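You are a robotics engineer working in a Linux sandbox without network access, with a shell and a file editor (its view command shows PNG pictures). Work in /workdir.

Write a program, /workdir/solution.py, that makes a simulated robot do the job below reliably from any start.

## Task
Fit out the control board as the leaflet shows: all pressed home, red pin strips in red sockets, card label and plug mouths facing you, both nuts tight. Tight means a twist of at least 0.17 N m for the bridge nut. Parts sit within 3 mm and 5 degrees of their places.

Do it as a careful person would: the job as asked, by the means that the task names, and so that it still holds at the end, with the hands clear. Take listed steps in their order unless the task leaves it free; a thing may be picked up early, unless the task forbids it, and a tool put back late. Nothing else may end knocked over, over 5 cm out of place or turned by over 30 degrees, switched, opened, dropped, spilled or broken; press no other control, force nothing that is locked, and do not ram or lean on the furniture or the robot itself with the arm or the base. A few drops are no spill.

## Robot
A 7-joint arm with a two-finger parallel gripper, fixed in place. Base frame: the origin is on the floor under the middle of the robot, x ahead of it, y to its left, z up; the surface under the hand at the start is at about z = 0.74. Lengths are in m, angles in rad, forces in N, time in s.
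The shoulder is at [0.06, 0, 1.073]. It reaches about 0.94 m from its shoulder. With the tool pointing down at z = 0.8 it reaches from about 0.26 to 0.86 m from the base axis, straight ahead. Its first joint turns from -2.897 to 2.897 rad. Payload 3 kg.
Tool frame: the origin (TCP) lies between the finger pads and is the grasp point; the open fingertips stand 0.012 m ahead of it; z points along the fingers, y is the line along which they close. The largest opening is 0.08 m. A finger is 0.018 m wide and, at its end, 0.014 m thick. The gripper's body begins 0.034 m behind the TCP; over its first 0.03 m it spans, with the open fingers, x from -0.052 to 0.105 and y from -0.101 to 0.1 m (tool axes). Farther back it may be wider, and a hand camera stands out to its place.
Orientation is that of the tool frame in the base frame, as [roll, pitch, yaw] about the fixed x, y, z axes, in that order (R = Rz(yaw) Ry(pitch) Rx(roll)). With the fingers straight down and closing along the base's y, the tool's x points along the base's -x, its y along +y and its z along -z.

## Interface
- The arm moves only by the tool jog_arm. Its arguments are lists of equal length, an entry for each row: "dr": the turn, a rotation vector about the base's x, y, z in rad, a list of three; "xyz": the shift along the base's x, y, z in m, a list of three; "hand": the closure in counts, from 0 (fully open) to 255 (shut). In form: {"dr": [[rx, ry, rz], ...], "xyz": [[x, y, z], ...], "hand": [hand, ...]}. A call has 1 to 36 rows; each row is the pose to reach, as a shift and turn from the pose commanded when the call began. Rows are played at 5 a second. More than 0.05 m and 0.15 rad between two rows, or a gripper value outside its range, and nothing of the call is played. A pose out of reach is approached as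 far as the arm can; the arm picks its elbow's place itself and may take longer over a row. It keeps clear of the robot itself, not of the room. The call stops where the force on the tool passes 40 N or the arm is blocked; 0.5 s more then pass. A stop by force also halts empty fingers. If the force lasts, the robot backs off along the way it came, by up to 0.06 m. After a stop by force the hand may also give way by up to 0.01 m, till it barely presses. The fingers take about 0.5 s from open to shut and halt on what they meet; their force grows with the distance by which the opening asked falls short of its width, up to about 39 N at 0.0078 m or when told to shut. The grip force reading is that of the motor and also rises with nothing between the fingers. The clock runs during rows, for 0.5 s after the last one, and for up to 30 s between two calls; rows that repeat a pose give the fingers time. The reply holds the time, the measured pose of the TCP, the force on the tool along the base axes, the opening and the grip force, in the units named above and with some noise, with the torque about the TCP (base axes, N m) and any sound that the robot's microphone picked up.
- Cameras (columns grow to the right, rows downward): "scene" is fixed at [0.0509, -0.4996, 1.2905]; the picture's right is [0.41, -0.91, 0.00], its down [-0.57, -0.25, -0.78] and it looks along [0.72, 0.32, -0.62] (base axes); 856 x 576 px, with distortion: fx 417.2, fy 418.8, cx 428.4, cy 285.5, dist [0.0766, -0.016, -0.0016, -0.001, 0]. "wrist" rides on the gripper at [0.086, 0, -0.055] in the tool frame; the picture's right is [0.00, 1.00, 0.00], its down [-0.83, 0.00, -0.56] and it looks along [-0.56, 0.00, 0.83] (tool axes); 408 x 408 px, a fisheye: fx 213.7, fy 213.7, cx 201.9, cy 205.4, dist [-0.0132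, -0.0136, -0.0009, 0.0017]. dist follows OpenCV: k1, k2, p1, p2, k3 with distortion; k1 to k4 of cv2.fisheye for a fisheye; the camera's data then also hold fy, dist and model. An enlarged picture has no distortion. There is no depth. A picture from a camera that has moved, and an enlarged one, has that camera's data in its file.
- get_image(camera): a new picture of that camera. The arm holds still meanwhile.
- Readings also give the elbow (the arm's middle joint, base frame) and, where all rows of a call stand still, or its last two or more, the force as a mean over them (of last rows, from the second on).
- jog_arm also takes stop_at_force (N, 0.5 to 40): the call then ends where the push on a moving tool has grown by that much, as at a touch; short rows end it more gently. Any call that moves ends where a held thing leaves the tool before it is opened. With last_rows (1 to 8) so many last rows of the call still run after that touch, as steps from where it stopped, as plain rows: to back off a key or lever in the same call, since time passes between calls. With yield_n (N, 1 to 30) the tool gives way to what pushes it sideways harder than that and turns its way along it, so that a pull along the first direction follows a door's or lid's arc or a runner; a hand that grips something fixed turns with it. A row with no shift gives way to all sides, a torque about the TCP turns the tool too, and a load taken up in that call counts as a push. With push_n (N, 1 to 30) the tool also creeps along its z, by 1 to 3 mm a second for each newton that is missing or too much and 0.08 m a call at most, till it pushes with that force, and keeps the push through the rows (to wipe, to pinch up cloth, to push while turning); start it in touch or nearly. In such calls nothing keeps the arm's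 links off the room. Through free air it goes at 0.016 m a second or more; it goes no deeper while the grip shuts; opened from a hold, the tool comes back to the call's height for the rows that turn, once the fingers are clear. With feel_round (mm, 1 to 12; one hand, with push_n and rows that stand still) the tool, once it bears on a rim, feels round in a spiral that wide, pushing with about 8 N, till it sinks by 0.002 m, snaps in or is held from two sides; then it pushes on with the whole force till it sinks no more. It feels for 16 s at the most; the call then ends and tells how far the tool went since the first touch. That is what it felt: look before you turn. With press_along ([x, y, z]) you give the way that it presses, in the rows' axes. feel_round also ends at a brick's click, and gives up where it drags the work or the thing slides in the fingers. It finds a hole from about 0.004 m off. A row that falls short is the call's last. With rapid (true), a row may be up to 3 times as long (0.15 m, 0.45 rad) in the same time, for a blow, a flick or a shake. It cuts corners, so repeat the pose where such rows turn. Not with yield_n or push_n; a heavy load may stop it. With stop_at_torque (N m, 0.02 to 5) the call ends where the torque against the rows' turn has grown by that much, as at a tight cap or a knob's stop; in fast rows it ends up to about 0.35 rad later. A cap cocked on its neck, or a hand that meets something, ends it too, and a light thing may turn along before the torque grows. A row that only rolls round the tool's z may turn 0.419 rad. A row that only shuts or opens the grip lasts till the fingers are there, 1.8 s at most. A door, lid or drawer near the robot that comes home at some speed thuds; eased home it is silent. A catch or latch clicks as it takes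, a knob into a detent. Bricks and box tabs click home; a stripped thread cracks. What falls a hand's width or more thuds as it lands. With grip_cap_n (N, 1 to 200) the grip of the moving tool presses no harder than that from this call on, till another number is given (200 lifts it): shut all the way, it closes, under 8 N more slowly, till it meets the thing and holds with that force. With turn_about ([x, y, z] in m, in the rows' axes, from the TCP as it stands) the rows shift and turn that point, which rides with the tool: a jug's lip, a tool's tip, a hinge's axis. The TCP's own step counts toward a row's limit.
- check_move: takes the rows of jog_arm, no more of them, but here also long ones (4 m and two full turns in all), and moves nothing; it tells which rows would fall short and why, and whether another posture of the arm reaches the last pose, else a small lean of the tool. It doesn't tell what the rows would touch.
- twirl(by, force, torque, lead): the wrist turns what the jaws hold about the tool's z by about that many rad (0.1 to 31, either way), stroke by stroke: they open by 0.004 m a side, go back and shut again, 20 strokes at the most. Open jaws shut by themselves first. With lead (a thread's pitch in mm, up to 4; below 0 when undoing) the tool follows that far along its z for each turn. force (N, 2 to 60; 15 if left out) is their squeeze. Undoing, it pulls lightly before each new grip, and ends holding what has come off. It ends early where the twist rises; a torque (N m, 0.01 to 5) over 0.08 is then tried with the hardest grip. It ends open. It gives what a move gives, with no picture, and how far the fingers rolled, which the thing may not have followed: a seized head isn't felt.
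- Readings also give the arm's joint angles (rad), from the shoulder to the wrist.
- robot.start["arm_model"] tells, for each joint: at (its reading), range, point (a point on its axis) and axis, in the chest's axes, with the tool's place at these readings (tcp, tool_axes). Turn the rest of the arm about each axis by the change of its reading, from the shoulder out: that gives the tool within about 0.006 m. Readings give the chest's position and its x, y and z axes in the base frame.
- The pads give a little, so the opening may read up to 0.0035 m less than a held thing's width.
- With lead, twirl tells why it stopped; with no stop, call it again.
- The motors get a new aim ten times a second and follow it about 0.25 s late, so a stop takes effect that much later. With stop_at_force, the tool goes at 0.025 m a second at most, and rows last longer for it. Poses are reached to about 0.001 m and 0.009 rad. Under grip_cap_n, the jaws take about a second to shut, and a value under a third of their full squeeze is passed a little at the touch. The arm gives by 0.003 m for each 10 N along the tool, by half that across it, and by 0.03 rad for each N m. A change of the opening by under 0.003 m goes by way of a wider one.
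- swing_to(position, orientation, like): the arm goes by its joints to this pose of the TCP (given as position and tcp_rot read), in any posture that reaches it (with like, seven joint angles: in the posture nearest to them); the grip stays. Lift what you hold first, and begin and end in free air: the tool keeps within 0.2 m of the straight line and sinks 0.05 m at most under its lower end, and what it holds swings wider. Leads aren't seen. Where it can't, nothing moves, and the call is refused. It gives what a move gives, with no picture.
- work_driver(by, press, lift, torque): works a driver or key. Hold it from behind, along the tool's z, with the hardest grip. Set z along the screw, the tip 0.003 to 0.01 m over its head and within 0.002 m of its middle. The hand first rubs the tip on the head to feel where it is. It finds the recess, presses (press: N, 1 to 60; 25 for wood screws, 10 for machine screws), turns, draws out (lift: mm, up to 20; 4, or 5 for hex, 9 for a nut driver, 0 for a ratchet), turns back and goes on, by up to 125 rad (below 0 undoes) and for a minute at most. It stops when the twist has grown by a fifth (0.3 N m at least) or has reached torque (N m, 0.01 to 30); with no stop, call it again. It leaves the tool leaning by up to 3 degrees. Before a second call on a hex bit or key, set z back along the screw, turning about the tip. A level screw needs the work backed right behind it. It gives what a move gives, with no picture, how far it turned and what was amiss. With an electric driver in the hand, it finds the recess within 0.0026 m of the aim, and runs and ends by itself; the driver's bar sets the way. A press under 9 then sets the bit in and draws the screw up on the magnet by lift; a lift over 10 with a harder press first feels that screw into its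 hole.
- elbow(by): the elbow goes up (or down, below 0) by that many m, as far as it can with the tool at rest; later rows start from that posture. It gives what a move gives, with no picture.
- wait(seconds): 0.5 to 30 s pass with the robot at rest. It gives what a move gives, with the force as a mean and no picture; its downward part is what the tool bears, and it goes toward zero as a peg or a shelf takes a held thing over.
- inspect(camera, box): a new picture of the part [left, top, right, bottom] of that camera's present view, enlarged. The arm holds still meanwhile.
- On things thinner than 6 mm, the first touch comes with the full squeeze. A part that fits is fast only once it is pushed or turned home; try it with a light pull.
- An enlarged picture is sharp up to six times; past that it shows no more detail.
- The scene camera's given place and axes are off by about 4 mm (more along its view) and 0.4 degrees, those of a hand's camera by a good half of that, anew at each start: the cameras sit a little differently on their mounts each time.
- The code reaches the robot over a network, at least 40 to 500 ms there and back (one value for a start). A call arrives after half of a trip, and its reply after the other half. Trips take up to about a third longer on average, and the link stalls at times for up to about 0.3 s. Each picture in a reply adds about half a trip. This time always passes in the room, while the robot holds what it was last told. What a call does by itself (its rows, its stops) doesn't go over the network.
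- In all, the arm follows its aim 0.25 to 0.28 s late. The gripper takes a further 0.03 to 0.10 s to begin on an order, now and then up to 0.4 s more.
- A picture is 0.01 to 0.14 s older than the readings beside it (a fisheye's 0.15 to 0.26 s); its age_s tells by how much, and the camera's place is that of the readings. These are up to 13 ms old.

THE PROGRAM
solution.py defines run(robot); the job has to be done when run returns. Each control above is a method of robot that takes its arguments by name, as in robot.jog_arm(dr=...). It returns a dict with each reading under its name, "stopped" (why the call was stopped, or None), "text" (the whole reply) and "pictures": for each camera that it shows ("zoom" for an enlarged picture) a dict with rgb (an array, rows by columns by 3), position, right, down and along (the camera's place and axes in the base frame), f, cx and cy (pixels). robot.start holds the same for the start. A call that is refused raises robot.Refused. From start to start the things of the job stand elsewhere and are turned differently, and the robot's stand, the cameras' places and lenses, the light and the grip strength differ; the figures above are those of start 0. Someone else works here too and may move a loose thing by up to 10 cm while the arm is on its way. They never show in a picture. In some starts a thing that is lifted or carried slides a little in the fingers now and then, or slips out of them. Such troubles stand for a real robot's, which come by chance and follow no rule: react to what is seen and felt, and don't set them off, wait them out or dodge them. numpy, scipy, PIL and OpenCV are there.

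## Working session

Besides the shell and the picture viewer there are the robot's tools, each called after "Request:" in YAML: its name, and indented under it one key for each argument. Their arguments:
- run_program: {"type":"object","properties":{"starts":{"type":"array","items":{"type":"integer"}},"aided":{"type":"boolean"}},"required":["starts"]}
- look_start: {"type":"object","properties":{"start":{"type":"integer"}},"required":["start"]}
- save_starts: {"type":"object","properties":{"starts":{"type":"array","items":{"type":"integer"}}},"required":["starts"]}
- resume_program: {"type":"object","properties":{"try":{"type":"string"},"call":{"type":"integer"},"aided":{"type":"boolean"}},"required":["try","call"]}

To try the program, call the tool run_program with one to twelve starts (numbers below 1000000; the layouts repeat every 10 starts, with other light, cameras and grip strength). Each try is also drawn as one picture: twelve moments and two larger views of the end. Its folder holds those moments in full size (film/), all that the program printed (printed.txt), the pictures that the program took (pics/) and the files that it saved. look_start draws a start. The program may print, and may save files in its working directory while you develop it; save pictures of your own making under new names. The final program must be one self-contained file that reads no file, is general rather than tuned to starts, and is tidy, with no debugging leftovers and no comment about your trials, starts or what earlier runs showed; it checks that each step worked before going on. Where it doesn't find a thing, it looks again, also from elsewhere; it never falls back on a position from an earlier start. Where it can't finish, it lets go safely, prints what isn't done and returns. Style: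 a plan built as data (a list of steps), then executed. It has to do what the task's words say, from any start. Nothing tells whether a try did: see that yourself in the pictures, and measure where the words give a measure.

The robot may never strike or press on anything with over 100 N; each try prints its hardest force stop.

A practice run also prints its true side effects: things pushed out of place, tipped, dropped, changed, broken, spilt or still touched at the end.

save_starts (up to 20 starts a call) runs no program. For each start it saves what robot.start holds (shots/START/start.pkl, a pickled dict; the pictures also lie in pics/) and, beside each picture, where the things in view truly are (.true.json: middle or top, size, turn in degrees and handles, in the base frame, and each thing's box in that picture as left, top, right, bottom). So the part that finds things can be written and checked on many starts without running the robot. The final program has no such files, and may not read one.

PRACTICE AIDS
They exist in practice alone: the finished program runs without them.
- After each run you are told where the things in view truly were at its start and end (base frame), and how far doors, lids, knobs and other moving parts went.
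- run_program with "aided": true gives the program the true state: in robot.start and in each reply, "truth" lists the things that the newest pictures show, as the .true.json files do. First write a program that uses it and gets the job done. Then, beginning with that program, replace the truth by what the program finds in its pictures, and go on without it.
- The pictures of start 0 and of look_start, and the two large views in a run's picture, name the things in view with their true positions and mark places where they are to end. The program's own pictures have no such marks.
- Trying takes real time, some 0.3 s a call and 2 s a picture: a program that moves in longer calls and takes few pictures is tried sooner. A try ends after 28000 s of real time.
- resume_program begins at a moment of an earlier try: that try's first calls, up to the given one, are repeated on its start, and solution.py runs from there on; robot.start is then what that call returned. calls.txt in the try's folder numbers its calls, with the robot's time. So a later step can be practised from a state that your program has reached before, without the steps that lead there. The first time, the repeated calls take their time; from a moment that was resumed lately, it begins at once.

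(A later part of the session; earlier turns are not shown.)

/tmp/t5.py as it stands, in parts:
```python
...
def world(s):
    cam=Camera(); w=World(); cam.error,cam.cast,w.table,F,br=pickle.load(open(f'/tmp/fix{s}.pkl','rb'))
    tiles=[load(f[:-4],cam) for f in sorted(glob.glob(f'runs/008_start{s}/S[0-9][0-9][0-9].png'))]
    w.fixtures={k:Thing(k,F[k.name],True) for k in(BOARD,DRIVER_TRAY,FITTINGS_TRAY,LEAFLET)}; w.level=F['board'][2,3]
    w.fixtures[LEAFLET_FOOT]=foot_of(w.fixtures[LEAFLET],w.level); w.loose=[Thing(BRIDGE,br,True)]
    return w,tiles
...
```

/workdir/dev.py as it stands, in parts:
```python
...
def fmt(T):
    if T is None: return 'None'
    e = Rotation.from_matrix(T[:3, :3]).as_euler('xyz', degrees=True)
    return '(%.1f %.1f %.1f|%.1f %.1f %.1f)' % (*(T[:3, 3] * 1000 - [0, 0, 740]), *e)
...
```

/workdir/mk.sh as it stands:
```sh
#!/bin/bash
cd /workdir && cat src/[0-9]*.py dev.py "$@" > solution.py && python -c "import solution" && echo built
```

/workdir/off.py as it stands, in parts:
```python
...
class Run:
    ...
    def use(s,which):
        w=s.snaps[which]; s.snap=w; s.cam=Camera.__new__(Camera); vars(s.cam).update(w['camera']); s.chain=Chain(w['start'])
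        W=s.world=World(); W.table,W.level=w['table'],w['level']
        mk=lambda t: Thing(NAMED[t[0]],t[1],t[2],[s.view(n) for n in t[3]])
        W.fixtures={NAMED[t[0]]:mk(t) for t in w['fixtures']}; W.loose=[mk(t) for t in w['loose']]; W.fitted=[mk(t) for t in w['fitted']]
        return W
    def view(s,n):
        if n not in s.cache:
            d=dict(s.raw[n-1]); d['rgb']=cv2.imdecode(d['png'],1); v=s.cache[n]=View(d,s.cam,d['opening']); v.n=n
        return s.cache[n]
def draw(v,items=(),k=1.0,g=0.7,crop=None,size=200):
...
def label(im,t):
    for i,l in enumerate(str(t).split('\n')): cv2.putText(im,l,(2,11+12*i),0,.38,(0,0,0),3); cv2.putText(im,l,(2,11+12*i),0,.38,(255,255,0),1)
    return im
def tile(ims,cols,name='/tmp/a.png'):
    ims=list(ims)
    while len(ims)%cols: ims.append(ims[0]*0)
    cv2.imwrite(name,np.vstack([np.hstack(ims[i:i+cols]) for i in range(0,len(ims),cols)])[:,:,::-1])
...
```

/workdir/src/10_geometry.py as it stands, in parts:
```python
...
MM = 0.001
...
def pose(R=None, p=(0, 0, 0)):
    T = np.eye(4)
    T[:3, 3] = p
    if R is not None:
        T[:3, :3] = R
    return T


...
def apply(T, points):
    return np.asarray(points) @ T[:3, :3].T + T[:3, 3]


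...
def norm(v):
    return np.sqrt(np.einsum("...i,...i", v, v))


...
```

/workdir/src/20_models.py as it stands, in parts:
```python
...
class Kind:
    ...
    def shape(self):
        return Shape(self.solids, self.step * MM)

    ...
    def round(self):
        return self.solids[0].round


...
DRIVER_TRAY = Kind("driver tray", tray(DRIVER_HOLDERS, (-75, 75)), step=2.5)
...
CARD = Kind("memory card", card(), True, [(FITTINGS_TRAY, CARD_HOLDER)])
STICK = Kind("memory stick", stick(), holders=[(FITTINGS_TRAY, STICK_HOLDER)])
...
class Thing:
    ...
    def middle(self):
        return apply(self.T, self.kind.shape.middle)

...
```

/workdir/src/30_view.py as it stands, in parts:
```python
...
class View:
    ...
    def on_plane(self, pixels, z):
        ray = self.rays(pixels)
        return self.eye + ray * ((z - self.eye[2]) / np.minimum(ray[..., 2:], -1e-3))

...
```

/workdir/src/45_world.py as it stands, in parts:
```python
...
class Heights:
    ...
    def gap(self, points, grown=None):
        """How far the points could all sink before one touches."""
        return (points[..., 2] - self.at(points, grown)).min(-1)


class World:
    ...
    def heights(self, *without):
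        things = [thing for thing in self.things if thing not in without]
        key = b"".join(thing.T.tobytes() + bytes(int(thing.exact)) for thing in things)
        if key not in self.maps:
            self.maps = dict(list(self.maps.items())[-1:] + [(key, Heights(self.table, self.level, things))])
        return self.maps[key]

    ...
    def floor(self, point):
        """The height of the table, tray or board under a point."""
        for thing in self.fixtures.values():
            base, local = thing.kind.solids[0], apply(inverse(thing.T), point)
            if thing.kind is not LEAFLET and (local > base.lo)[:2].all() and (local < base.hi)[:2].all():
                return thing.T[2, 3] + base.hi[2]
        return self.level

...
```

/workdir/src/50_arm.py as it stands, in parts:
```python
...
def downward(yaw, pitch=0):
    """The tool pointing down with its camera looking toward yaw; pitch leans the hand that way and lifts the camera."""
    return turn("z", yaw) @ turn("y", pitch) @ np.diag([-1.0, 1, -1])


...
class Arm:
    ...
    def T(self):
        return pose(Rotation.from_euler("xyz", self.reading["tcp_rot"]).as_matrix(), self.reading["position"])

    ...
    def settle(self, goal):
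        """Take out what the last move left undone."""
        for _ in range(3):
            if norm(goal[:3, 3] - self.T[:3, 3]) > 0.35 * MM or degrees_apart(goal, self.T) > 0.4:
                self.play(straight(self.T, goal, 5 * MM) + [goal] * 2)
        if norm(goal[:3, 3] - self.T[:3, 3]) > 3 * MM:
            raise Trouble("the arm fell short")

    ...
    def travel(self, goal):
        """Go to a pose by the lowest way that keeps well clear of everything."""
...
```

```bash
cd /workdir && grep -v "identify\|swing \[\| travel (" runs/022_start13/log.txt | cut -c1-165 | sed -n '57,200p' | cut -c1-7,14-
```

```text
 939.4 p209 MOVE socket blue driver (785.0 90.1 0.9|-0.0 0.0 -14.4) -> [708.  42.] [y y-14 p0>y-87 p0 a110 w12.5 o25.4 c0.0]
 948.0 p210  over s187 e0.97 c0.95 l251 dinf [ 0.08  0.07 -0.02] 0.1
 966.1 p210  took 11.7 [-0.62  0.   -0.5 ]
 974.6 p211  load s131 e0.92 c0.98 l169 dinf [ 0.    0.   -2.82] 3.9 ADOPTED
 974.6 p211  fixture s580 e0.86 c0.67 l643 dinf [-0.13  0.13]
 989.2 p211   push 4  [-45.2 40.1 19.5|0.1 0.2 0.1] d [-1.   0.2 -3.5] [0.7, 0.3, 3.6] 
 992.5 p211   push 18  [-44.7 40.2 14.8|0.5 0.3 0.0] d [ 0.  -0.5 -4.7] [-2.3, -0.5, 19.3] snap
 995.0 p211   push 2  [-44.8 40.3 14.8|0.4 0.5 0.0] d [0.1 0.  0. ] [-1.3, 0.7, 3.2] 
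1000.2 p211 MOVE socket gold driver (555.0 -10.5 0.9|-0.1 0.1 -130.5) -> [713. -48.] [y y50 p-0>y93 p-0 a110 w12.5 o25.4 c0.0]
1011.1 p212 TROUBLE in come_over the gold driver isn't where it was s-172 e0.02 c0.00 l254 dinf
1011.1 p212 TROUBLE in take the gold driver isn't where it was s-172 e0.02 c0.00 l254 dinf
1063.2 p236 swept 213
1111.1 p256 surveyed; missing []
1111.1 p256 MOVE socket gold driver (558.2 106.9 0.9|0.1 -0.4 116.4) -> [713. -48.] [y y116 p-0>y-87 p0 a103 w12.5 o21.4 c1.2]
1125.2 p257  over s172 e0.95 c0.85 l254 dinf [-0.19 -0.1   0.01] 0.5
1143.3 p257  took 11.4 [-0.3   0.   -0.72]
1156.4 p258  load s123 e0.95 c0.83 l173 dinf [-0.   -0.    0.61] 3.1 ADOPTED
1156.4 p258  fixture s494 e0.85 c0.67 l549 dinf [0.14 0.19]
1170.9 p258   push 4  [45.0 39.9 21.6|0.0 -0.0 -0.1] d [-0.3  0.1 -1.3] [1.1, -0.1, 2.8] 
1172.6 p258   push 1  [44.9 39.9 21.6|-0.2 -0.0 -0.1] d [0.1 0.1 0. ] [-0.9, 0.7, 2.4] 
1180.7 p258  descend stopped 0.2 above [-1.8, -0.3, 0.8]
1183.2 p258   push 4  [45.2 40.0 21.8|0.3 0.0 0.4] d [ 0.   0.  -1.6] [0.3, 0.4, 3.5] 
1184.9 p258   push 1  [45.1 39.9 21.9|0.2 0.1 0.4] d [0.  0.  0.1] [0.8, -0.4, -0.7] 
1199.8 p258   push 4  [45.7 39.9 21.8|-0.1 0.2 -0.0] d [ 0.2 -0.3 -1.9] [-0.7, -0.3, 4.1] 
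1201.5 p258   push 1  [45.1 39.1 22.1|-0.3 0.2 -0.1] d [-0.8  0.5  0.3] [1.0, 0.3, 1.1] 
1216.2 p258   push 4  [45.5 40.1 22.0|-0.0 -0.3 0.2] d [ 0.4 -0.7 -0.9] [1.3, 0.3, 4.5] 
1217.9 p258   push 1  [45.2 39.8 22.0|-0.1 -0.3 0.2] d [-0.3  0.3  0. ] [0.3, 0.1, 1.4] 
1232.7 p258   push 4  [44.4 39.7 21.7|0.2 -0.0 -0.3] d [-0.4  0.  -2.1] [-2.1, 0.0, 4.0] 
1234.5 p258   push 1  [44.4 39.7 21.8|0.2 -0.0 -0.3] d [0.  0.  0.1] [-1.1, 0.8, 3.9] 
1249.4 p258   push 4  [44.5 40.0 21.7|0.4 -0.0 0.2] d [-0.1  0.  -1.3] [0.3, 0.1, 4.5] 
1251.1 p258   push 1  [44.5 40.0 21.7|0.2 -0.0 0.2] d [0.1 0.  0. ] [1.4, -0.1, 0.5] 
1260.0 p258   push 4  [44.7 38.3 22.7|0.0 0.1 -0.0] d [ 0.2  0.  -0.7] [0.5, 0.6, 3.0] 
1261.7 p258   push 1  [44.7 38.4 22.9|-0.1 0.1 -0.0] d [0.1 0.  0.2] [-0.4, -0.5, 0.3] 
1275.2 p258   push 4  [47.0 40.8 22.1|0.0 0.0 -0.0] d [ 0.5  0.  -1.1] [-0.7, -0.4, 4.8] 
1276.9 p258   push 1  [47.2 40.0 22.2|-0.1 0.0 -0.0] d [-0.7 -0.2  0.1] [-0.7, -0.2, 1.2] 
1292.0 p258   push 4  [43.4 40.0 21.9|0.7 -0.3 0.0] d [-0.1  0.1 -2. ] [0.5, 1.2, 3.0] 
1293.6 p258   push 1  [43.5 40.0 21.9|0.6 -0.3 -0.1] d [0.1 0.  0. ] [-0.2, -0.1, 2.4] 
1295.5 p258 TROUBLE in enter the gold driver doesn't go in s494 e0.85 c0.67 l549 dinf
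1317.2 p258  descend stopped 0.2 above [-0.4, 0.2, -0.8]
1319.7 p258   push 2  [-117.3 -106.7 2.7|-0.2 -0.4 -156.9] d [0. 0. 0.] [0.1, -0.2, 0.3] 
1378.6 p282 swept 259
1393.0 p284 surveyed; missing []
1393.0 p284 MOVE socket gold driver (549.9 44.3 1.2|-0.0 0.1 -113.2) -> [713. -48.] [y y67 p-0>y93 p-0 a110 w12.5 o25.4 c0.0]
1401.3 p285  over s181 e0.97 c0.90 l251 dinf [ 0.01 -0.02 -0.13] 0.1
1419.4 p285  took 11.3 [ 0.46  0.   -0.57]
1425.0 p286  load s127 e0.95 c1.00 l168 dinf [ 0.    0.   -0.57] 5.2 ADOPTED
1425.0 p286  fixture s809 e0.77 c0.78 l679 dinf [ 0.03 -0.17]
1439.5 p286   push 4  [44.5 39.9 19.9|0.1 0.4 0.2] d [-1.  -0.9 -4.2] [-0.4, -0.5, 3.0] 
1442.8 p286   push 18  [45.5 40.0 15.3|0.4 0.1 0.2] d [ 0.  -0.9 -4.6] [0.0, 1.3, 18.3] snap
1445.4 p286   push 2  [45.5 39.9 15.4|-0.0 -0.0 0.1] d [0.1 0.1 0.1] [0.4, -0.5, 0.4] 
1450.2 p286 MOVE table red fuse (615.5 -204.5 6.3|-86.4 -0.2 -110.3) -> [407.  46.] [x y160 p1>y40 p-3 a44 w19.1 o29.1 c2.9]
1466.8 p287 TROUBLE in come_over the red fuse isn't where it was s22 e0.45 c0.67 l111 dinf
1466.8 p287 TROUBLE in take the red fuse isn't where it was s22 e0.45 c0.67 l111 dinf
1521.2 p311 swept 288
1546.2 p315 surveyed; missing []
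1546.2 p315 MOVE table red fuse (613.7 -209.6 6.3|87.1 -0.2 70.5) -> [391.  38.] [x y-20 p0>y10 p3 a33 w18.2 o29.1 c2.9]
1559.5 p316  over s135 e0.95 c0.98 l143 dinf [-0.19 -0.17  0.44] 0.1
1577.5 p316  took 17.3 [0.66 0.   0.24]
1594.8 p316   push 2  [-60.7 -276.4 3.6|90.1 0.1 -172.8] d [ 0.4  0.2 -1.3] [0.1, 0.1, -0.2] 
1611.0 p318 MOVE holder red fuse (391.1 38.2 2.6|-88.1 -0.1 -79.7) -> [ 730. -201.] [x y10 p52>y1 p-36 a24 w19.1 o29.1 c7.4]
1620.9 p319  over s147 e0.99 c1.00 l141 dinf [-0.39 -0.07  0.24] 0.2
1639.1 p319  took 18.5 [0.81 0.   0.36]
1647.6 p320  load s126 e0.93 c0.99 l117 dinf [ 0.   -0.    1.15] 1.6 ADOPTED
1655.3 p320  descend stopped 0.4 above [-0.1, 0.5, 0.4]
1658.5 p320   push 4  [199.4 46.7 13.4|-0.1 -0.2 -2.7] d [-0.9  0.5 -0.9] [-0.7, 1.1, 4.1] 
1660.2 p320   push 1  [199.3 46.2 12.9|-0.2 -0.1 -2.7] d [-0.4  0.  -0.5] [-0.5, -0.4, -0.2] 
1675.6 p320   push 4  [199.8 48.2 8.4|-0.0 -0.3 -2.8] d [ 0.   0.1 -6.1] [-1.4, 1.0, 3.3] 
1692.9 p322 MOVE socket red fuse (731.4 -202.6 7.8|-0.8 -1.2 -90.5) -> [661.  84.] [y y-90 p-1>y-87 p0 a198 w5.4 o15.7 c0.5]
1701.7 p323  over s22 e0.91 c0.46 l54 dinf [-0.05 -0.07  0.09] 0.0
1719.9 p323  took 4.1 [0.76 0.   0.64]
1726.0 p324  load s7 e0.61 c0.57 l25 dinf [-0.   -0.    0.63] 1.0 
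1726.0 p324  fixture s799 e0.93 c0.90 l297 dinf [-0.26  0.28]
1740.4 p324   push 4  [-91.4 -4.1 21.6|0.3 0.1 0.4] d [ 0.   0.6 -1.7] [-1.5, -0.4, 5.4] 
1742.1 p324   push 1  [-91.3 -4.2 21.6|0.3 0.1 0.4] d [ 0.  -0.1  0. ] [0.9, -0.7, -0.1] 
1757.2 p324   push 4  [-90.4 -3.0 21.3|-0.2 -0.0 -0.1] d [ 0.   0.  -3.2] [-0.4, 0.2, 1.7] 
1760.5 p324   push 18  [-90.1 -2.9 15.5|0.4 -0.0 -0.1] d [-0.1 -0.4 -5.8] [0.5, -0.1, 17.2] snap
1763.1 p324   push 2  [-90.1 -3.1 15.6|-0.2 -0.0 -0.1] d [0.  0.  0.1] [-0.4, 1.3, 3.6] 
1767.7 p324 MOVE holder blue fuse (445.0 -250.7 2.6|-87.0 0.0 -40.8) -> [ 730. -201.] [x y49 p51>y1 p-36 a25 w19.1 o29.1 c7.3]
1782.6 p325  over s157 e0.99 c1.00 l159 dinf [-0.14 -0.24  0.24] 0.1
1800.8 p325  took 17.0 [-0.2   0.    0.25]
1809.0 p326  load s120 e0.95 c1.00 l112 dinf [-0.    0.    1.66] 1.6 ADOPTED
1824.2 p326   push 4  [199.6 46.6 8.1|-0.1 -0.1 -2.6] d [-0.9 -0.2 -4.8] [1.6, -0.8, 3.7] 
1839.1 p328 MOVE socket blue fuse (729.9 -201.8 7.5|-1.4 1.4 -88.2) -> [663.  50.] [y y-88 p1>y-87 p0 a198 w5.4 o15.9 c0.5]
1850.1 p329  over s42 e0.89 c0.74 l67 dinf [-0.13 -0.03  0.11] 0.4
1868.1 p329  took 4.0 [-0.7   0.    0.45]
1874.0 p330  load s12 e0.81 c0.66 l19 dinf [-0.  -0.   0.7] -0.5 
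1874.0 p330  fixture s702 e0.93 c0.88 l234 dinf [-0.03  0.65]
1888.5 p330   push 4  [-56.8 -3.4 20.8|0.3 -0.1 -0.0] d [ 0.   0.  -2.2] [1.6, 0.9, 4.1] 
1891.9 p330   push 18  [-56.7 -3.2 14.9|0.2 0.3 -0.1] d [ 0.2 -0.3 -5.9] [1.2, 0.9, 16.7] snap
1894.4 p330   push 2  [-56.7 -3.3 14.9|-0.3 0.3 -0.1] d [0.1 0.  0. ] [0.4, -0.2, 2.0] 
1899.2 p330 MOVE socket plug (503.9 -305.2 0.8|0.6 -0.5 -27.3) -> [619.  81.] [y y-27 p-0>y-87 p0 a239 w13.1 o23.2 c0.2]
1908.3 p331  over s129 e0.97 c0.92 l115 dinf [ 0.01 -0.    0.1 ] 0.3
1925.1 p331  took 12.1 [0.18 0.   0.83]
1931.7 p332  load s86 e0.89 c0.89 l71 dinf [0.   0.   0.59] 0.9 
1931.7 p332  fixture s809 e0.93 c0.84 l486 dinf [0.01 0.81]
1946.1 p332   push 4  [-89.5 -45.2 20.9|-0.2 -0.1 -0.3] d [ 0.6 -0.1 -2.6] [-0.4, 0.8, 3.5] 
1949.4 p332   push 18  [-90.4 -45.3 13.6|0.3 -0.1 -0.3] d [-0.3  0.9 -7.3] [0.3, 0.2, 16.1] snap
1951.9 p332   push 2  [-90.4 -45.3 13.7|-0.2 -0.1 -0.3] d [0.2 0.  0.1] [1.0, 0.0, 0.6] 
1956.7 p332 MOVE socket memory stick (581.8 -381.1 5.6|-0.0 0.0 -86.7) -> [ 630. -102.] [y y-87 p0>y-87 p0 a288 w7.9 o17.9 c0.0]
1968.6 p333  over s84 e0.96 c0.93 l64 dinf [-0.05 -0.08  0.11] 1.9
1984.2 p333  took 7.3 [-0.09  0.   -0.28]
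1990.3 p334  load s57 e0.87 c0.87 l33 dinf [0.   0.   0.54] -0.4 
1990.3 p334  fixture s748 e0.94 c0.82 l425 dinf [-0.26  0.27]
2004.7 p334   push 4  [94.0 -45.7 18.7|0.0 0.1 -0.0] d [-0.6 -0.1 -2.8] [-2.0, -0.6, 3.9] 
2008.0 p334   push 18  [93.7 -45.7 13.2|0.0 -0.1 -0.0] d [-0.1  0.4 -5.5] [-2.9, 0.8, 17.7] snap
2010.5 p334   push 2  [93.8 -45.9 13.3|0.2 -0.2 -0.0] d [-0.3  0.   0.1] [0.9, -1.0, 0.3] 
2015.3 p334 MOVE socket memory card (580.7 -317.5 5.5|-3.1 -0.4 -90.1) -> [674. -94.] [y y-90 p-0>y-87 p0 a324 w2.2 o14.0 c0.0]
2026.3 p335  over s59 e0.74 c0.68 l179 dinf [ 0.33 -0.01 -0.66] 0.0
2041.8 p335  took 1.4 [ 0.8   0.   -0.39]
2047.6 p336  load s26 e0.66 c0.56 l114 dinf [-0.   -0.    2.89] 1.2 ADOPTED
2047.6 p336  fixture s968 e0.93 c0.84 l454 dinf [0.21 0.31]
2059.4 p336   push 4  [88.4 -3.5 27.3|0.1 0.1 -0.0] d [-0.3 -0.3  0.1] [0.7, -0.1, 3.2] 
2061.1 p336   push 1  [88.6 -4.3 27.7|-0.1 0.2 -0.0] d [-0.7 -0.3  0.4] [-0.1, 0.4, 1.3] 
2076.2 p336   push 4  [88.2 -1.7 27.1|0.1 -0.0 -0.0] d [-0.2 -0.5  0.1] [-0.3, 0.7, 3.5] 
2078.0 p336   push 1  [88.3 -2.6 27.6|-0.1 0.1 -0.0] d [-0.8 -0.2  0.5] [-1.0, -0.6, -0.2] 
2086.2 p336  descend stopped 1.2 above [0.4, 0.2, 0.7]
2088.8 p336   push 4  [88.7 -1.8 27.2|0.1 0.1 -0.0] d [ 0.7 -0.4 -0.4] [0.4, 0.5, 3.4] 
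2090.5 p336   push 1  [88.2 -2.8 27.6|0.0 0.1 -0.0] d [-1.   0.4  0.4] [0.0, -0.3, 1.2] 
2105.4 p336   push 4  [89.4 -3.1 27.0|-0.3 0.2 0.2] d [-1.5  0.  -0.2] [0.3, 0.7, 4.4] 
2107.1 p336   push 1  [89.3 -3.2 27.4|-0.4 0.3 0.1] d [0.  0.  0.4] [-0.3, 0.1, 1.4] 
2122.2 p336   push 4  [87.7 -2.4 27.2|-0.0 -0.2 -0.0] d [-1.1 -0.8  0.1] [-1.1, -0.5, 4.7] 
2123.9 p336   push 1  [87.8 -2.4 27.6|-0.1 -0.1 -0.0] d [ 0.  -0.1  0.4] [0.2, 0.3, 1.3] 
2131.9 p336  descend stopped 1.7 above [0.2, 0.3, 0.0]
2134.4 p336   push 4  [88.0 2.1 23.7|0.5 0.0 -0.0] d [ 1.1  0.2 -4.4] [1.9, 0.6, -0.7] 
2137.7 p336   push 18  [88.3 3.2 15.2|0.5 0.3 -0.0] d [ 1.1 -0.3 -8.5] [0.1, 0.3, 18.7] 
2140.2 p336   push 2  [87.8 2.2 15.7|0.2 0.3 -0.0] d [-0.9  0.4  0.5] [0.6, 0.6, 2.7] 
2145.0 p336 MOVE socket radio module (632.6 -475.6 1.0|-0.0 0.0 4.0) -> [632. -63.] [y y4 p0>y-87 p0 a90 w14.0 o30.5 c0.0]
2153.6 p337  over s167 e0.95 c0.90 l184 dinf [-0.04 -0.23  0.24] 0.3
2168.7 p337  took 12.8 [ 0.04  0.   -0.02]
2176.0 p338  load s84 e0.88 c0.85 l94 dinf [ 0.    0.   -0.85] 0.7 
2176.0 p338  fixture s484 e0.92 c0.79 l312 dinf [-0.39  0.2 ]
2190.1 p338   push 4  [54.9 -41.9 22.1|-0.0 0.2 -0.2] d [ 0.1  0.  -0.5] [-0.3, 0.2, 3.7] 
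2191.8 p338   push 1  [54.9 -41.9 22.1|-0.0 0.2 -0.2] d [0. 0. 0.] [0.7, -0.1, 0.3] 
2202.0 p338   push 4  [55.0 -41.4 22.4|0.1 -0.2 0.2] d [-0.2 -0.1 -0.8] [2.1, 1.6, 2.1] 
2203.7 p338   push 1  [55.0 -41.4 22.4|-0.1 -0.2 0.1] d [0.1 0.  0. ] [0.8, 0.1, 0.6] 
2208.7 p338  descend stopped 0.8 above [1.6, 0.7, -0.1]
2211.2 p338   push 4  [55.1 -42.0 22.6|-0.2 0.3 0.1] d [ 0.2  0.  -1.3] [-0.9, 0.5, 4.1] 
2213.0 p338   push 1  [55.1 -42.0 22.7|-0.2 0.3 0.1] d [0.  0.  0.1] [0.6, 0.3, 1.6] 
2228.0 p338   push 4  [55.5 -42.5 22.9|-0.3 0.3 0.1] d [-0.1  0.1 -0.2] [-0.3, 0.6, 2.7] 
2229.7 p338   push 1  [55.5 -42.5 23.0|-0.3 0.3 0.1] d [0.  0.  0.1] [0.4, 1.0, 1.0] 
2244.5 p338   push 4  [54.3 -42.1 22.6|0.4 -0.0 0.1] d [ 0.  -0.1 -0.7] [-0.5, 0.2, 3.2] 
2246.2 p338   push 1  [54.3 -42.2 22.7|0.3 -0.0 0.1] d [0.  0.  0.1] [0.7, 0.5, 0.5] 
2261.1 p338   push 4  [55.1 -41.5 22.9|0.7 -0.0 0.2] d [-0.6 -0.2 -0.2] [0.2, 1.3, 3.9] 
2262.8 p338   push 1  [55.0 -41.4 23.1|0.6 -0.0 0.2] d [0.1 0.1 0.2] [0.7, 0.2, 0.9] 
```

```bash
cd /workdir
cat > /tmp/w1.py <<'EOF'
exec(open('/workdir/off.py').read())
r=Run('022_start13',0); ims=[]
def add(v,items,c,rad,t): ims.append(label(draw(v,items,crop=(c,rad),size=310),t))
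W=r.use(2); t=min(W.loose,key=lambda t:norm(t.T[:2,3]-[.738,.301]))
for v in t.views[:2]+[r.view(85)]: add(v,[],t.middle,.025,v.n)
print([fmt(Run('022_start13',k).world.fixtures[DRIVER_TRAY].T) for k in (2,3)])
k=[i for i,s in enumerate(r.snaps) if any(x[0]=='memory card' for x in s['loose'])][-1]
W=r.use(k); t=[t for t in W.loose if t.kind is CARD][0]
for v in t.views[:2]+[r.view(335)]: add(v,[(CARD.shape,t.T)],t.middle,.025,v.n)
v=r.view(336); add(v,[],v.tool[:3,3]-[0,0,.012],.028,336)
v=r.view(84); add(v,[],v.tool[:3,3]-[0,0,.012],.028,84)
tile(ims,4)
EOF
python /tmp/w1.py; awk '$2>417 && $2<467' runs/022_start13/calls.txt | awk '{printf "%s %s; ", $2, $4}'
```

```text
['(651.4 283.2 -0.1|0.0 -0.0 -90.0)', '(654.5 285.0 -0.1|0.0 -0.0 -88.4)']
418.1 jog_arm; 418.6 inspect; 420.4 jog_arm; 421.9 jog_arm; 423.4 jog_arm; 426.9 jog_arm; 429.1 jog_arm; 431.7 jog_arm; 437.9 jog_arm; 439.4 jog_arm; 441.9 jog_arm; 442.4 inspect; 444.4 jog_arm; 445.9 jog_arm; 447.4 jog_arm; 449.3 jog_arm; 450.8 jog_arm; 452.4 jog_arm; 453.8 jog_arm; 456.4 jog_arm; 459.6 jog_arm; 462.1 jog_arm; 464.2 jog_arm; 466.9 jog_arm; 
```

View /tmp/a.png

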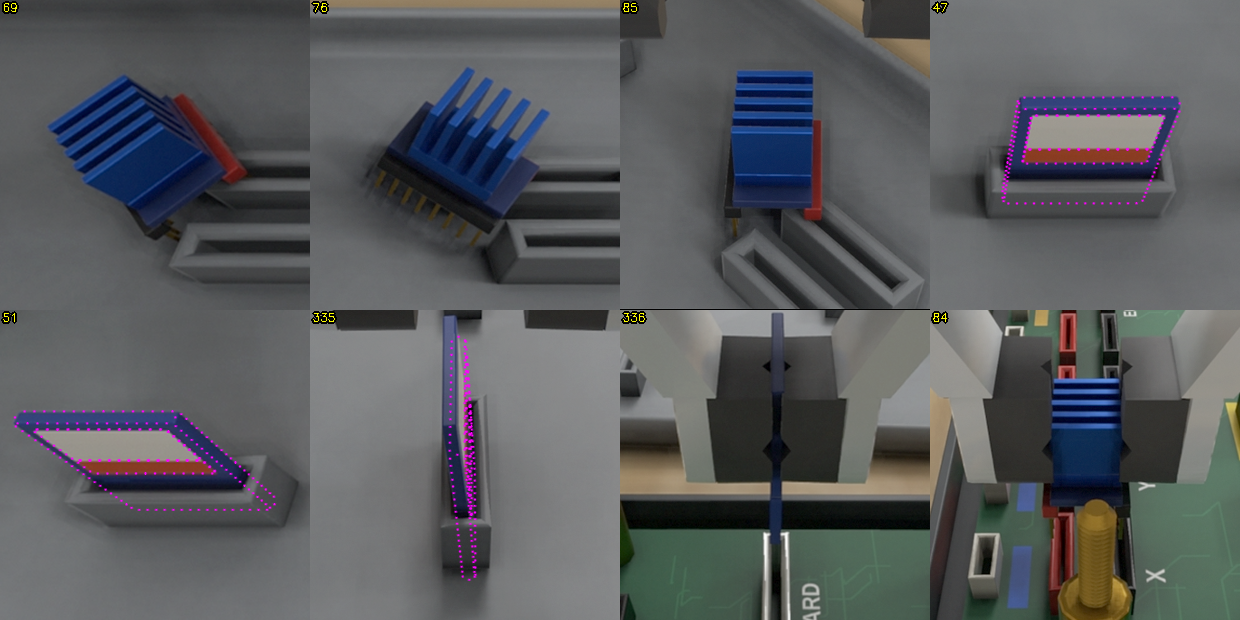

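```bash
cd /workdir && grep -v "identify\|swing \[\| travel (" runs/022_start13/log.txt | cut -c1-150 | sed -n '50,56p' | cut -c1-7,14-; cat > /tmp/w2.py <<'EOF'
exec(open('/workdir/off.py').read())
for s in range(10):
    r=Run('02[01]_start%d'%s); W=r.world; H=W.heights(*W.loose); out=[]
    for t in W.loose:
        c=apply(t.T,t.kind.shape.cloud); up=(c[:,2].min()-W.floor(t.middle))*1000-0.9; sunk=-H.gap(c)*1000
        if t.kind not in(CARD,STICK) and (up>1.2 or sunk>1.2): out.append('%s %s up%.1f sunk%.1f tilt%.0f'%(t.kind.name[:6],np.round(t.middle[:2]*1000).astype(int),up,sunk,t.tilt))
    print(s,'; '.join(out))
EOF
python /tmp/w2.py; ls runs/022_start13/film
```

```text
 754.1 p147 examined board s10380 e0.92 c0.89 l5510 dinf (670.6 -5.6 -0.1|-0.0 0.0 -86.6)
 775.9 p151 surveyed; missing []
 775.9 p151 MOVE socket blue driver (555.0 146.9 0.8|0.6 -0.3 -0.6) -> [708.  42.] [y y-1 p-0>y-87 p0 a100 w12.5 o21.5 c0.9]
 786.6 p152  over s102 e0.73 c0.77 l240 dinf [-0.02 -0.06  0.15] 0.2
 801.3 p152 TROUBLE in take stopped in row 1: the force on the tool passed its limit at 40 N (the readings are from after the stop); the command
 855.8 p176 swept 153
 939.4 p209 surveyed; missing []
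0 fan br [581 283] up7.9 sunk0.9 tilt1
1 fan br [580 333] up8.7 sunk0.2 tilt1; nut [ 637 -139] up-0.1 sunk4.6 tilt0; blue f [ 708 -241] up-2.2 sunk1.3 tilt97
2 fan br [500 123] up-2.4 sunk1.5 tilt1
3 blue d [737 301] up2.9 sunk4.3 tilt2
4 fan br [546 304] up6.3 sunk0.7 tilt3
5 fan br [519 410] up-5.9 sunk5.0 tilt11
6 blue d [717 166] up6.3 sunk3.2 tilt1; radio  [ 511 -236] up-0.1 sunk3.6 tilt7
7 fan br [543 258] up5.1 sunk-0.8 tilt2; blue d [790 334] up0.3 sunk3.2 tilt0
8 fan br [538 380] up7.2 sunk0.1 tilt4
9 blue d [716 393] up0.1 sunk1.3 tilt0
00_0s.png
01_71s.png
02_127s.png
03_236s.png
04_404s.png
05_623s.png
06_913s.png
07_1134s.png
08_1399s.png
09_1818s.png
10_2245s.png
11_2639s.png
```

```bash
cd /workdir && cat > /tmp/w1.py <<'EOF'
exec(open('/workdir/off.py').read())
ims=[]
def add(v,items,c,rad,t): ims.append(label(draw(v,items,crop=(c,rad),size=230),t))
for s,x,y in ((1,637,-139),(6,717,166),(6,511,-236),(7,790,334),(9,716,393)):
    r=Run('02[01]_start%d'%s); t=min(r.world.loose,key=lambda t:norm(t.middle[:2]-np.array([x,y])/1000))
    for v in t.views[:2]: add(v,[],t.middle,.024,'%d %d'%(s,x))
r=Run('022_start13',0); v=r.view(152); add(v,[],np.array([.555,.147,.752]),.03,152)
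v=r.view(179); add(v,[],v.on_plane(np.array(v.rgb.shape[1::-1])/2,.75),.03,179)
tile(ims,6)
EOF
python /tmp/w1.py; awk '$2>786 && $2<808' runs/022_start13/calls.txt | awk '{printf "%s %s; ", $2, $4}'
```

```text
786.6 jog_arm; 787.0 inspect; 788.9 jog_arm; 790.4 jog_arm; 791.9 jog_arm; 795.6 jog_arm; 797.1 jog_arm; 798.7 jog_arm; 800.2 jog_arm; 801.3 jog_arm; 803.8 jog_arm; 807.8 jog_arm; 
```

View /tmp/a.png

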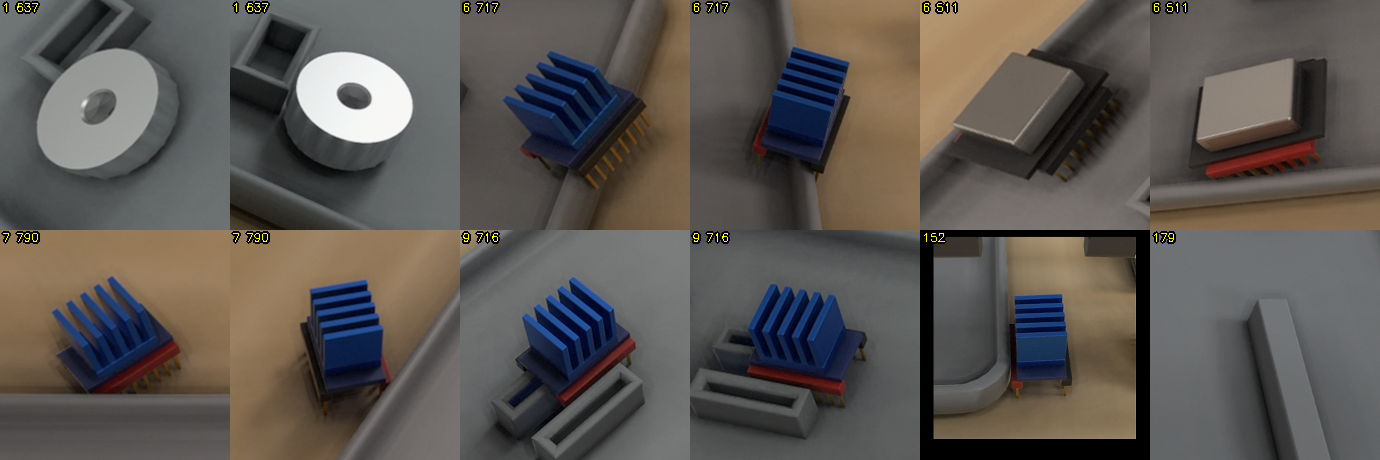

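```bash
cd /workdir
cat > t_arm.py <<'EOF'
def run(robot):
    arm = Arm(robot, World()); rng = np.random.default_rng(0); out = []
    def go(tag, rows, dr=None, **o):
        T0 = arm.T
        arm.reading = robot.jog_arm(xyz=[list(map(float, r)) for r in rows], dr=[[0, 0, 0]] * len(rows), hand=[0] * len(rows), **o)
        out.append((tag, np.array(rows[-1]), arm.T, arm.q, arm.reading['clock'], arm.reading['ft_force']))
    arm.travel(pose(downward(90), (0.62, 0.0, 0.95)))
    go('zero', [[0, 0, 0]] * 3); print(arm.reading['text'])
    for k in range(4): go('still', [[0, 0, 0]] * 2)
    for k in range(12): go('ramp', [[0.0003, 0, 0]] * 2)
    for k in range(12): go('back', [[-0.0003, 0, 0]] * 2)
    for k in range(12): go('rampy', [[0, 0.0003, 0]] * 2)
    for k in range(12): go('rampz', [[0, 0, -0.0003]] * 2)
    for k in range(14): go('rand', [rng.normal(size=3) * 0.003] * 2)
    for k in range(10):
        d = rng.normal(size=3) * 0.003
        go('dither', [d + a * np.array([1, 1, 1]) * MM for a in (2, -1.6, 1.2, -0.9, 0.6, -0.3, 0, 0)])
    for k in range(8):
        d = rng.normal(size=3) * 0.003
        go('down', [d + np.array([0, 0, a]) * MM for a in (10, 10, 7, 4, 2, 0, 0)])
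    for k in range(6):
        d = rng.normal(size=3) * 0.02
        go('big', [d / 2, d, d]); go('after', [[0, 0, 0]] * 2)
    pickle.dump(out, open('arm.pkl', 'wb'))
EOF
./mk.sh t_arm.py
```

```text
built
```

Request:
run_program:
  starts: [3]

```text
start 3: the program ran to its end; ended at 141 s after 100 calls; force stops 0; side effects: none; picture: runs/023_start3/film.png
truly, at the start (base frame, m): control board middle [0.669, -0.003, 0.77], turned -86.0 degrees; fan bridge middle [0.518, 0.321, 0.758], turned -28.0 degrees; blue stepper driver middle [0.555, 0.147, 0.751], turned 0.0 degrees; blue stepper driver middle [0.737, 0.301, 0.758], turned -132.0 degrees; blue stepper driver middle [0.784, 0.09, 0.751], turned -14.0 degrees; blue stepper driver middle [0.675, 0.459, 0.751], turned 69.0 degrees; gold stepper driver middle [0.555, -0.01, 0.751], turned -131.0 degrees; gold stepper driver middle [0.558, 0.107, 0.751], turned 117.0 degrees; red fuse middle [0.624, -0.208, 0.746], turned 70.0 degrees; blue fuse middle [0.451, -0.244, 0.742], turned 139.0 degrees; terminal plug middle [0.768, -0.228, 0.755], turned -75.0 degrees; terminal plug middle [0.504, -0.305, 0.751], turned -27.0 degrees; terminal plug middle [0.622, -0.249, 0.755], turned 33.0 degrees; plug-in relay middle [0.403, -0.327, 0.755], turned -146.0 degrees; radio module middle [0.633, -0.475, 0.748], turned 4.0 degrees; memory card middle [0.582, -0.317, 0.76], turned -90.0 degrees
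truly, at the end (base frame, m): control board middle [0.669, -0.003, 0.77], turned -86.0 degrees; fan bridge middle [0.518, 0.321, 0.758], turned -28.0 degrees; blue stepper driver middle [0.555, 0.147, 0.751], turned 0.0 degrees; blue stepper driver middle [0.737, 0.301, 0.758], turned -132.0 degrees; blue stepper driver middle [0.784, 0.09, 0.751], turned -14.0 degrees; blue stepper driver middle [0.675, 0.459, 0.751], turned 69.0 degrees; gold stepper driver middle [0.555, -0.01, 0.751], turned -131.0 degrees; gold stepper driver middle [0.558, 0.107, 0.751], turned 117.0 degrees; red fuse middle [0.624, -0.208, 0.746], turned 70.0 degrees; blue fuse middle [0.451, -0.244, 0.742], turned 139.0 degrees; terminal plug middle [0.768, -0.228, 0.755], turned -75.0 degrees; terminal plug middle [0.504, -0.305, 0.751], turned -27.0 degrees; terminal plug middle [0.622, -0.249, 0.755], turned 33.0 degrees; plug-in relay middle [0.403, -0.327, 0.755], turned -146.0 degrees; radio module middle [0.633, -0.475, 0.748], turned 4.0 degrees; memory card middle [0.582, -0.317, 0.76], turned -90.0 degrees
clock: 8.5
position: [0.62, -0.0004, 0.9506]
tcp_rot: [-3.14, 0.003, -1.569]
ft_force: [-0.4, -0.2, 0.1]
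mean force: [-0.19, -0.07, -0.13]
moment: [0.0, -0.03, 0.02]
opening: 0.0799
gripper_force: 0.0
joint angles: [-0.012, 0.188, 0.01, 2.161, 0.003, 0.792, -1.576]
elbow: [0.1991, -0.0012, 1.3705]
joints allow a turn about the tool's z of: [3.665, -2.094]
chest position: [-0.0001, -0.0001, 1.0731]
chest axes: [[1.0, 0.0, 0.0], [0.0, 1.0, 0.0], [0.0, 0.0, 1.0]]
```

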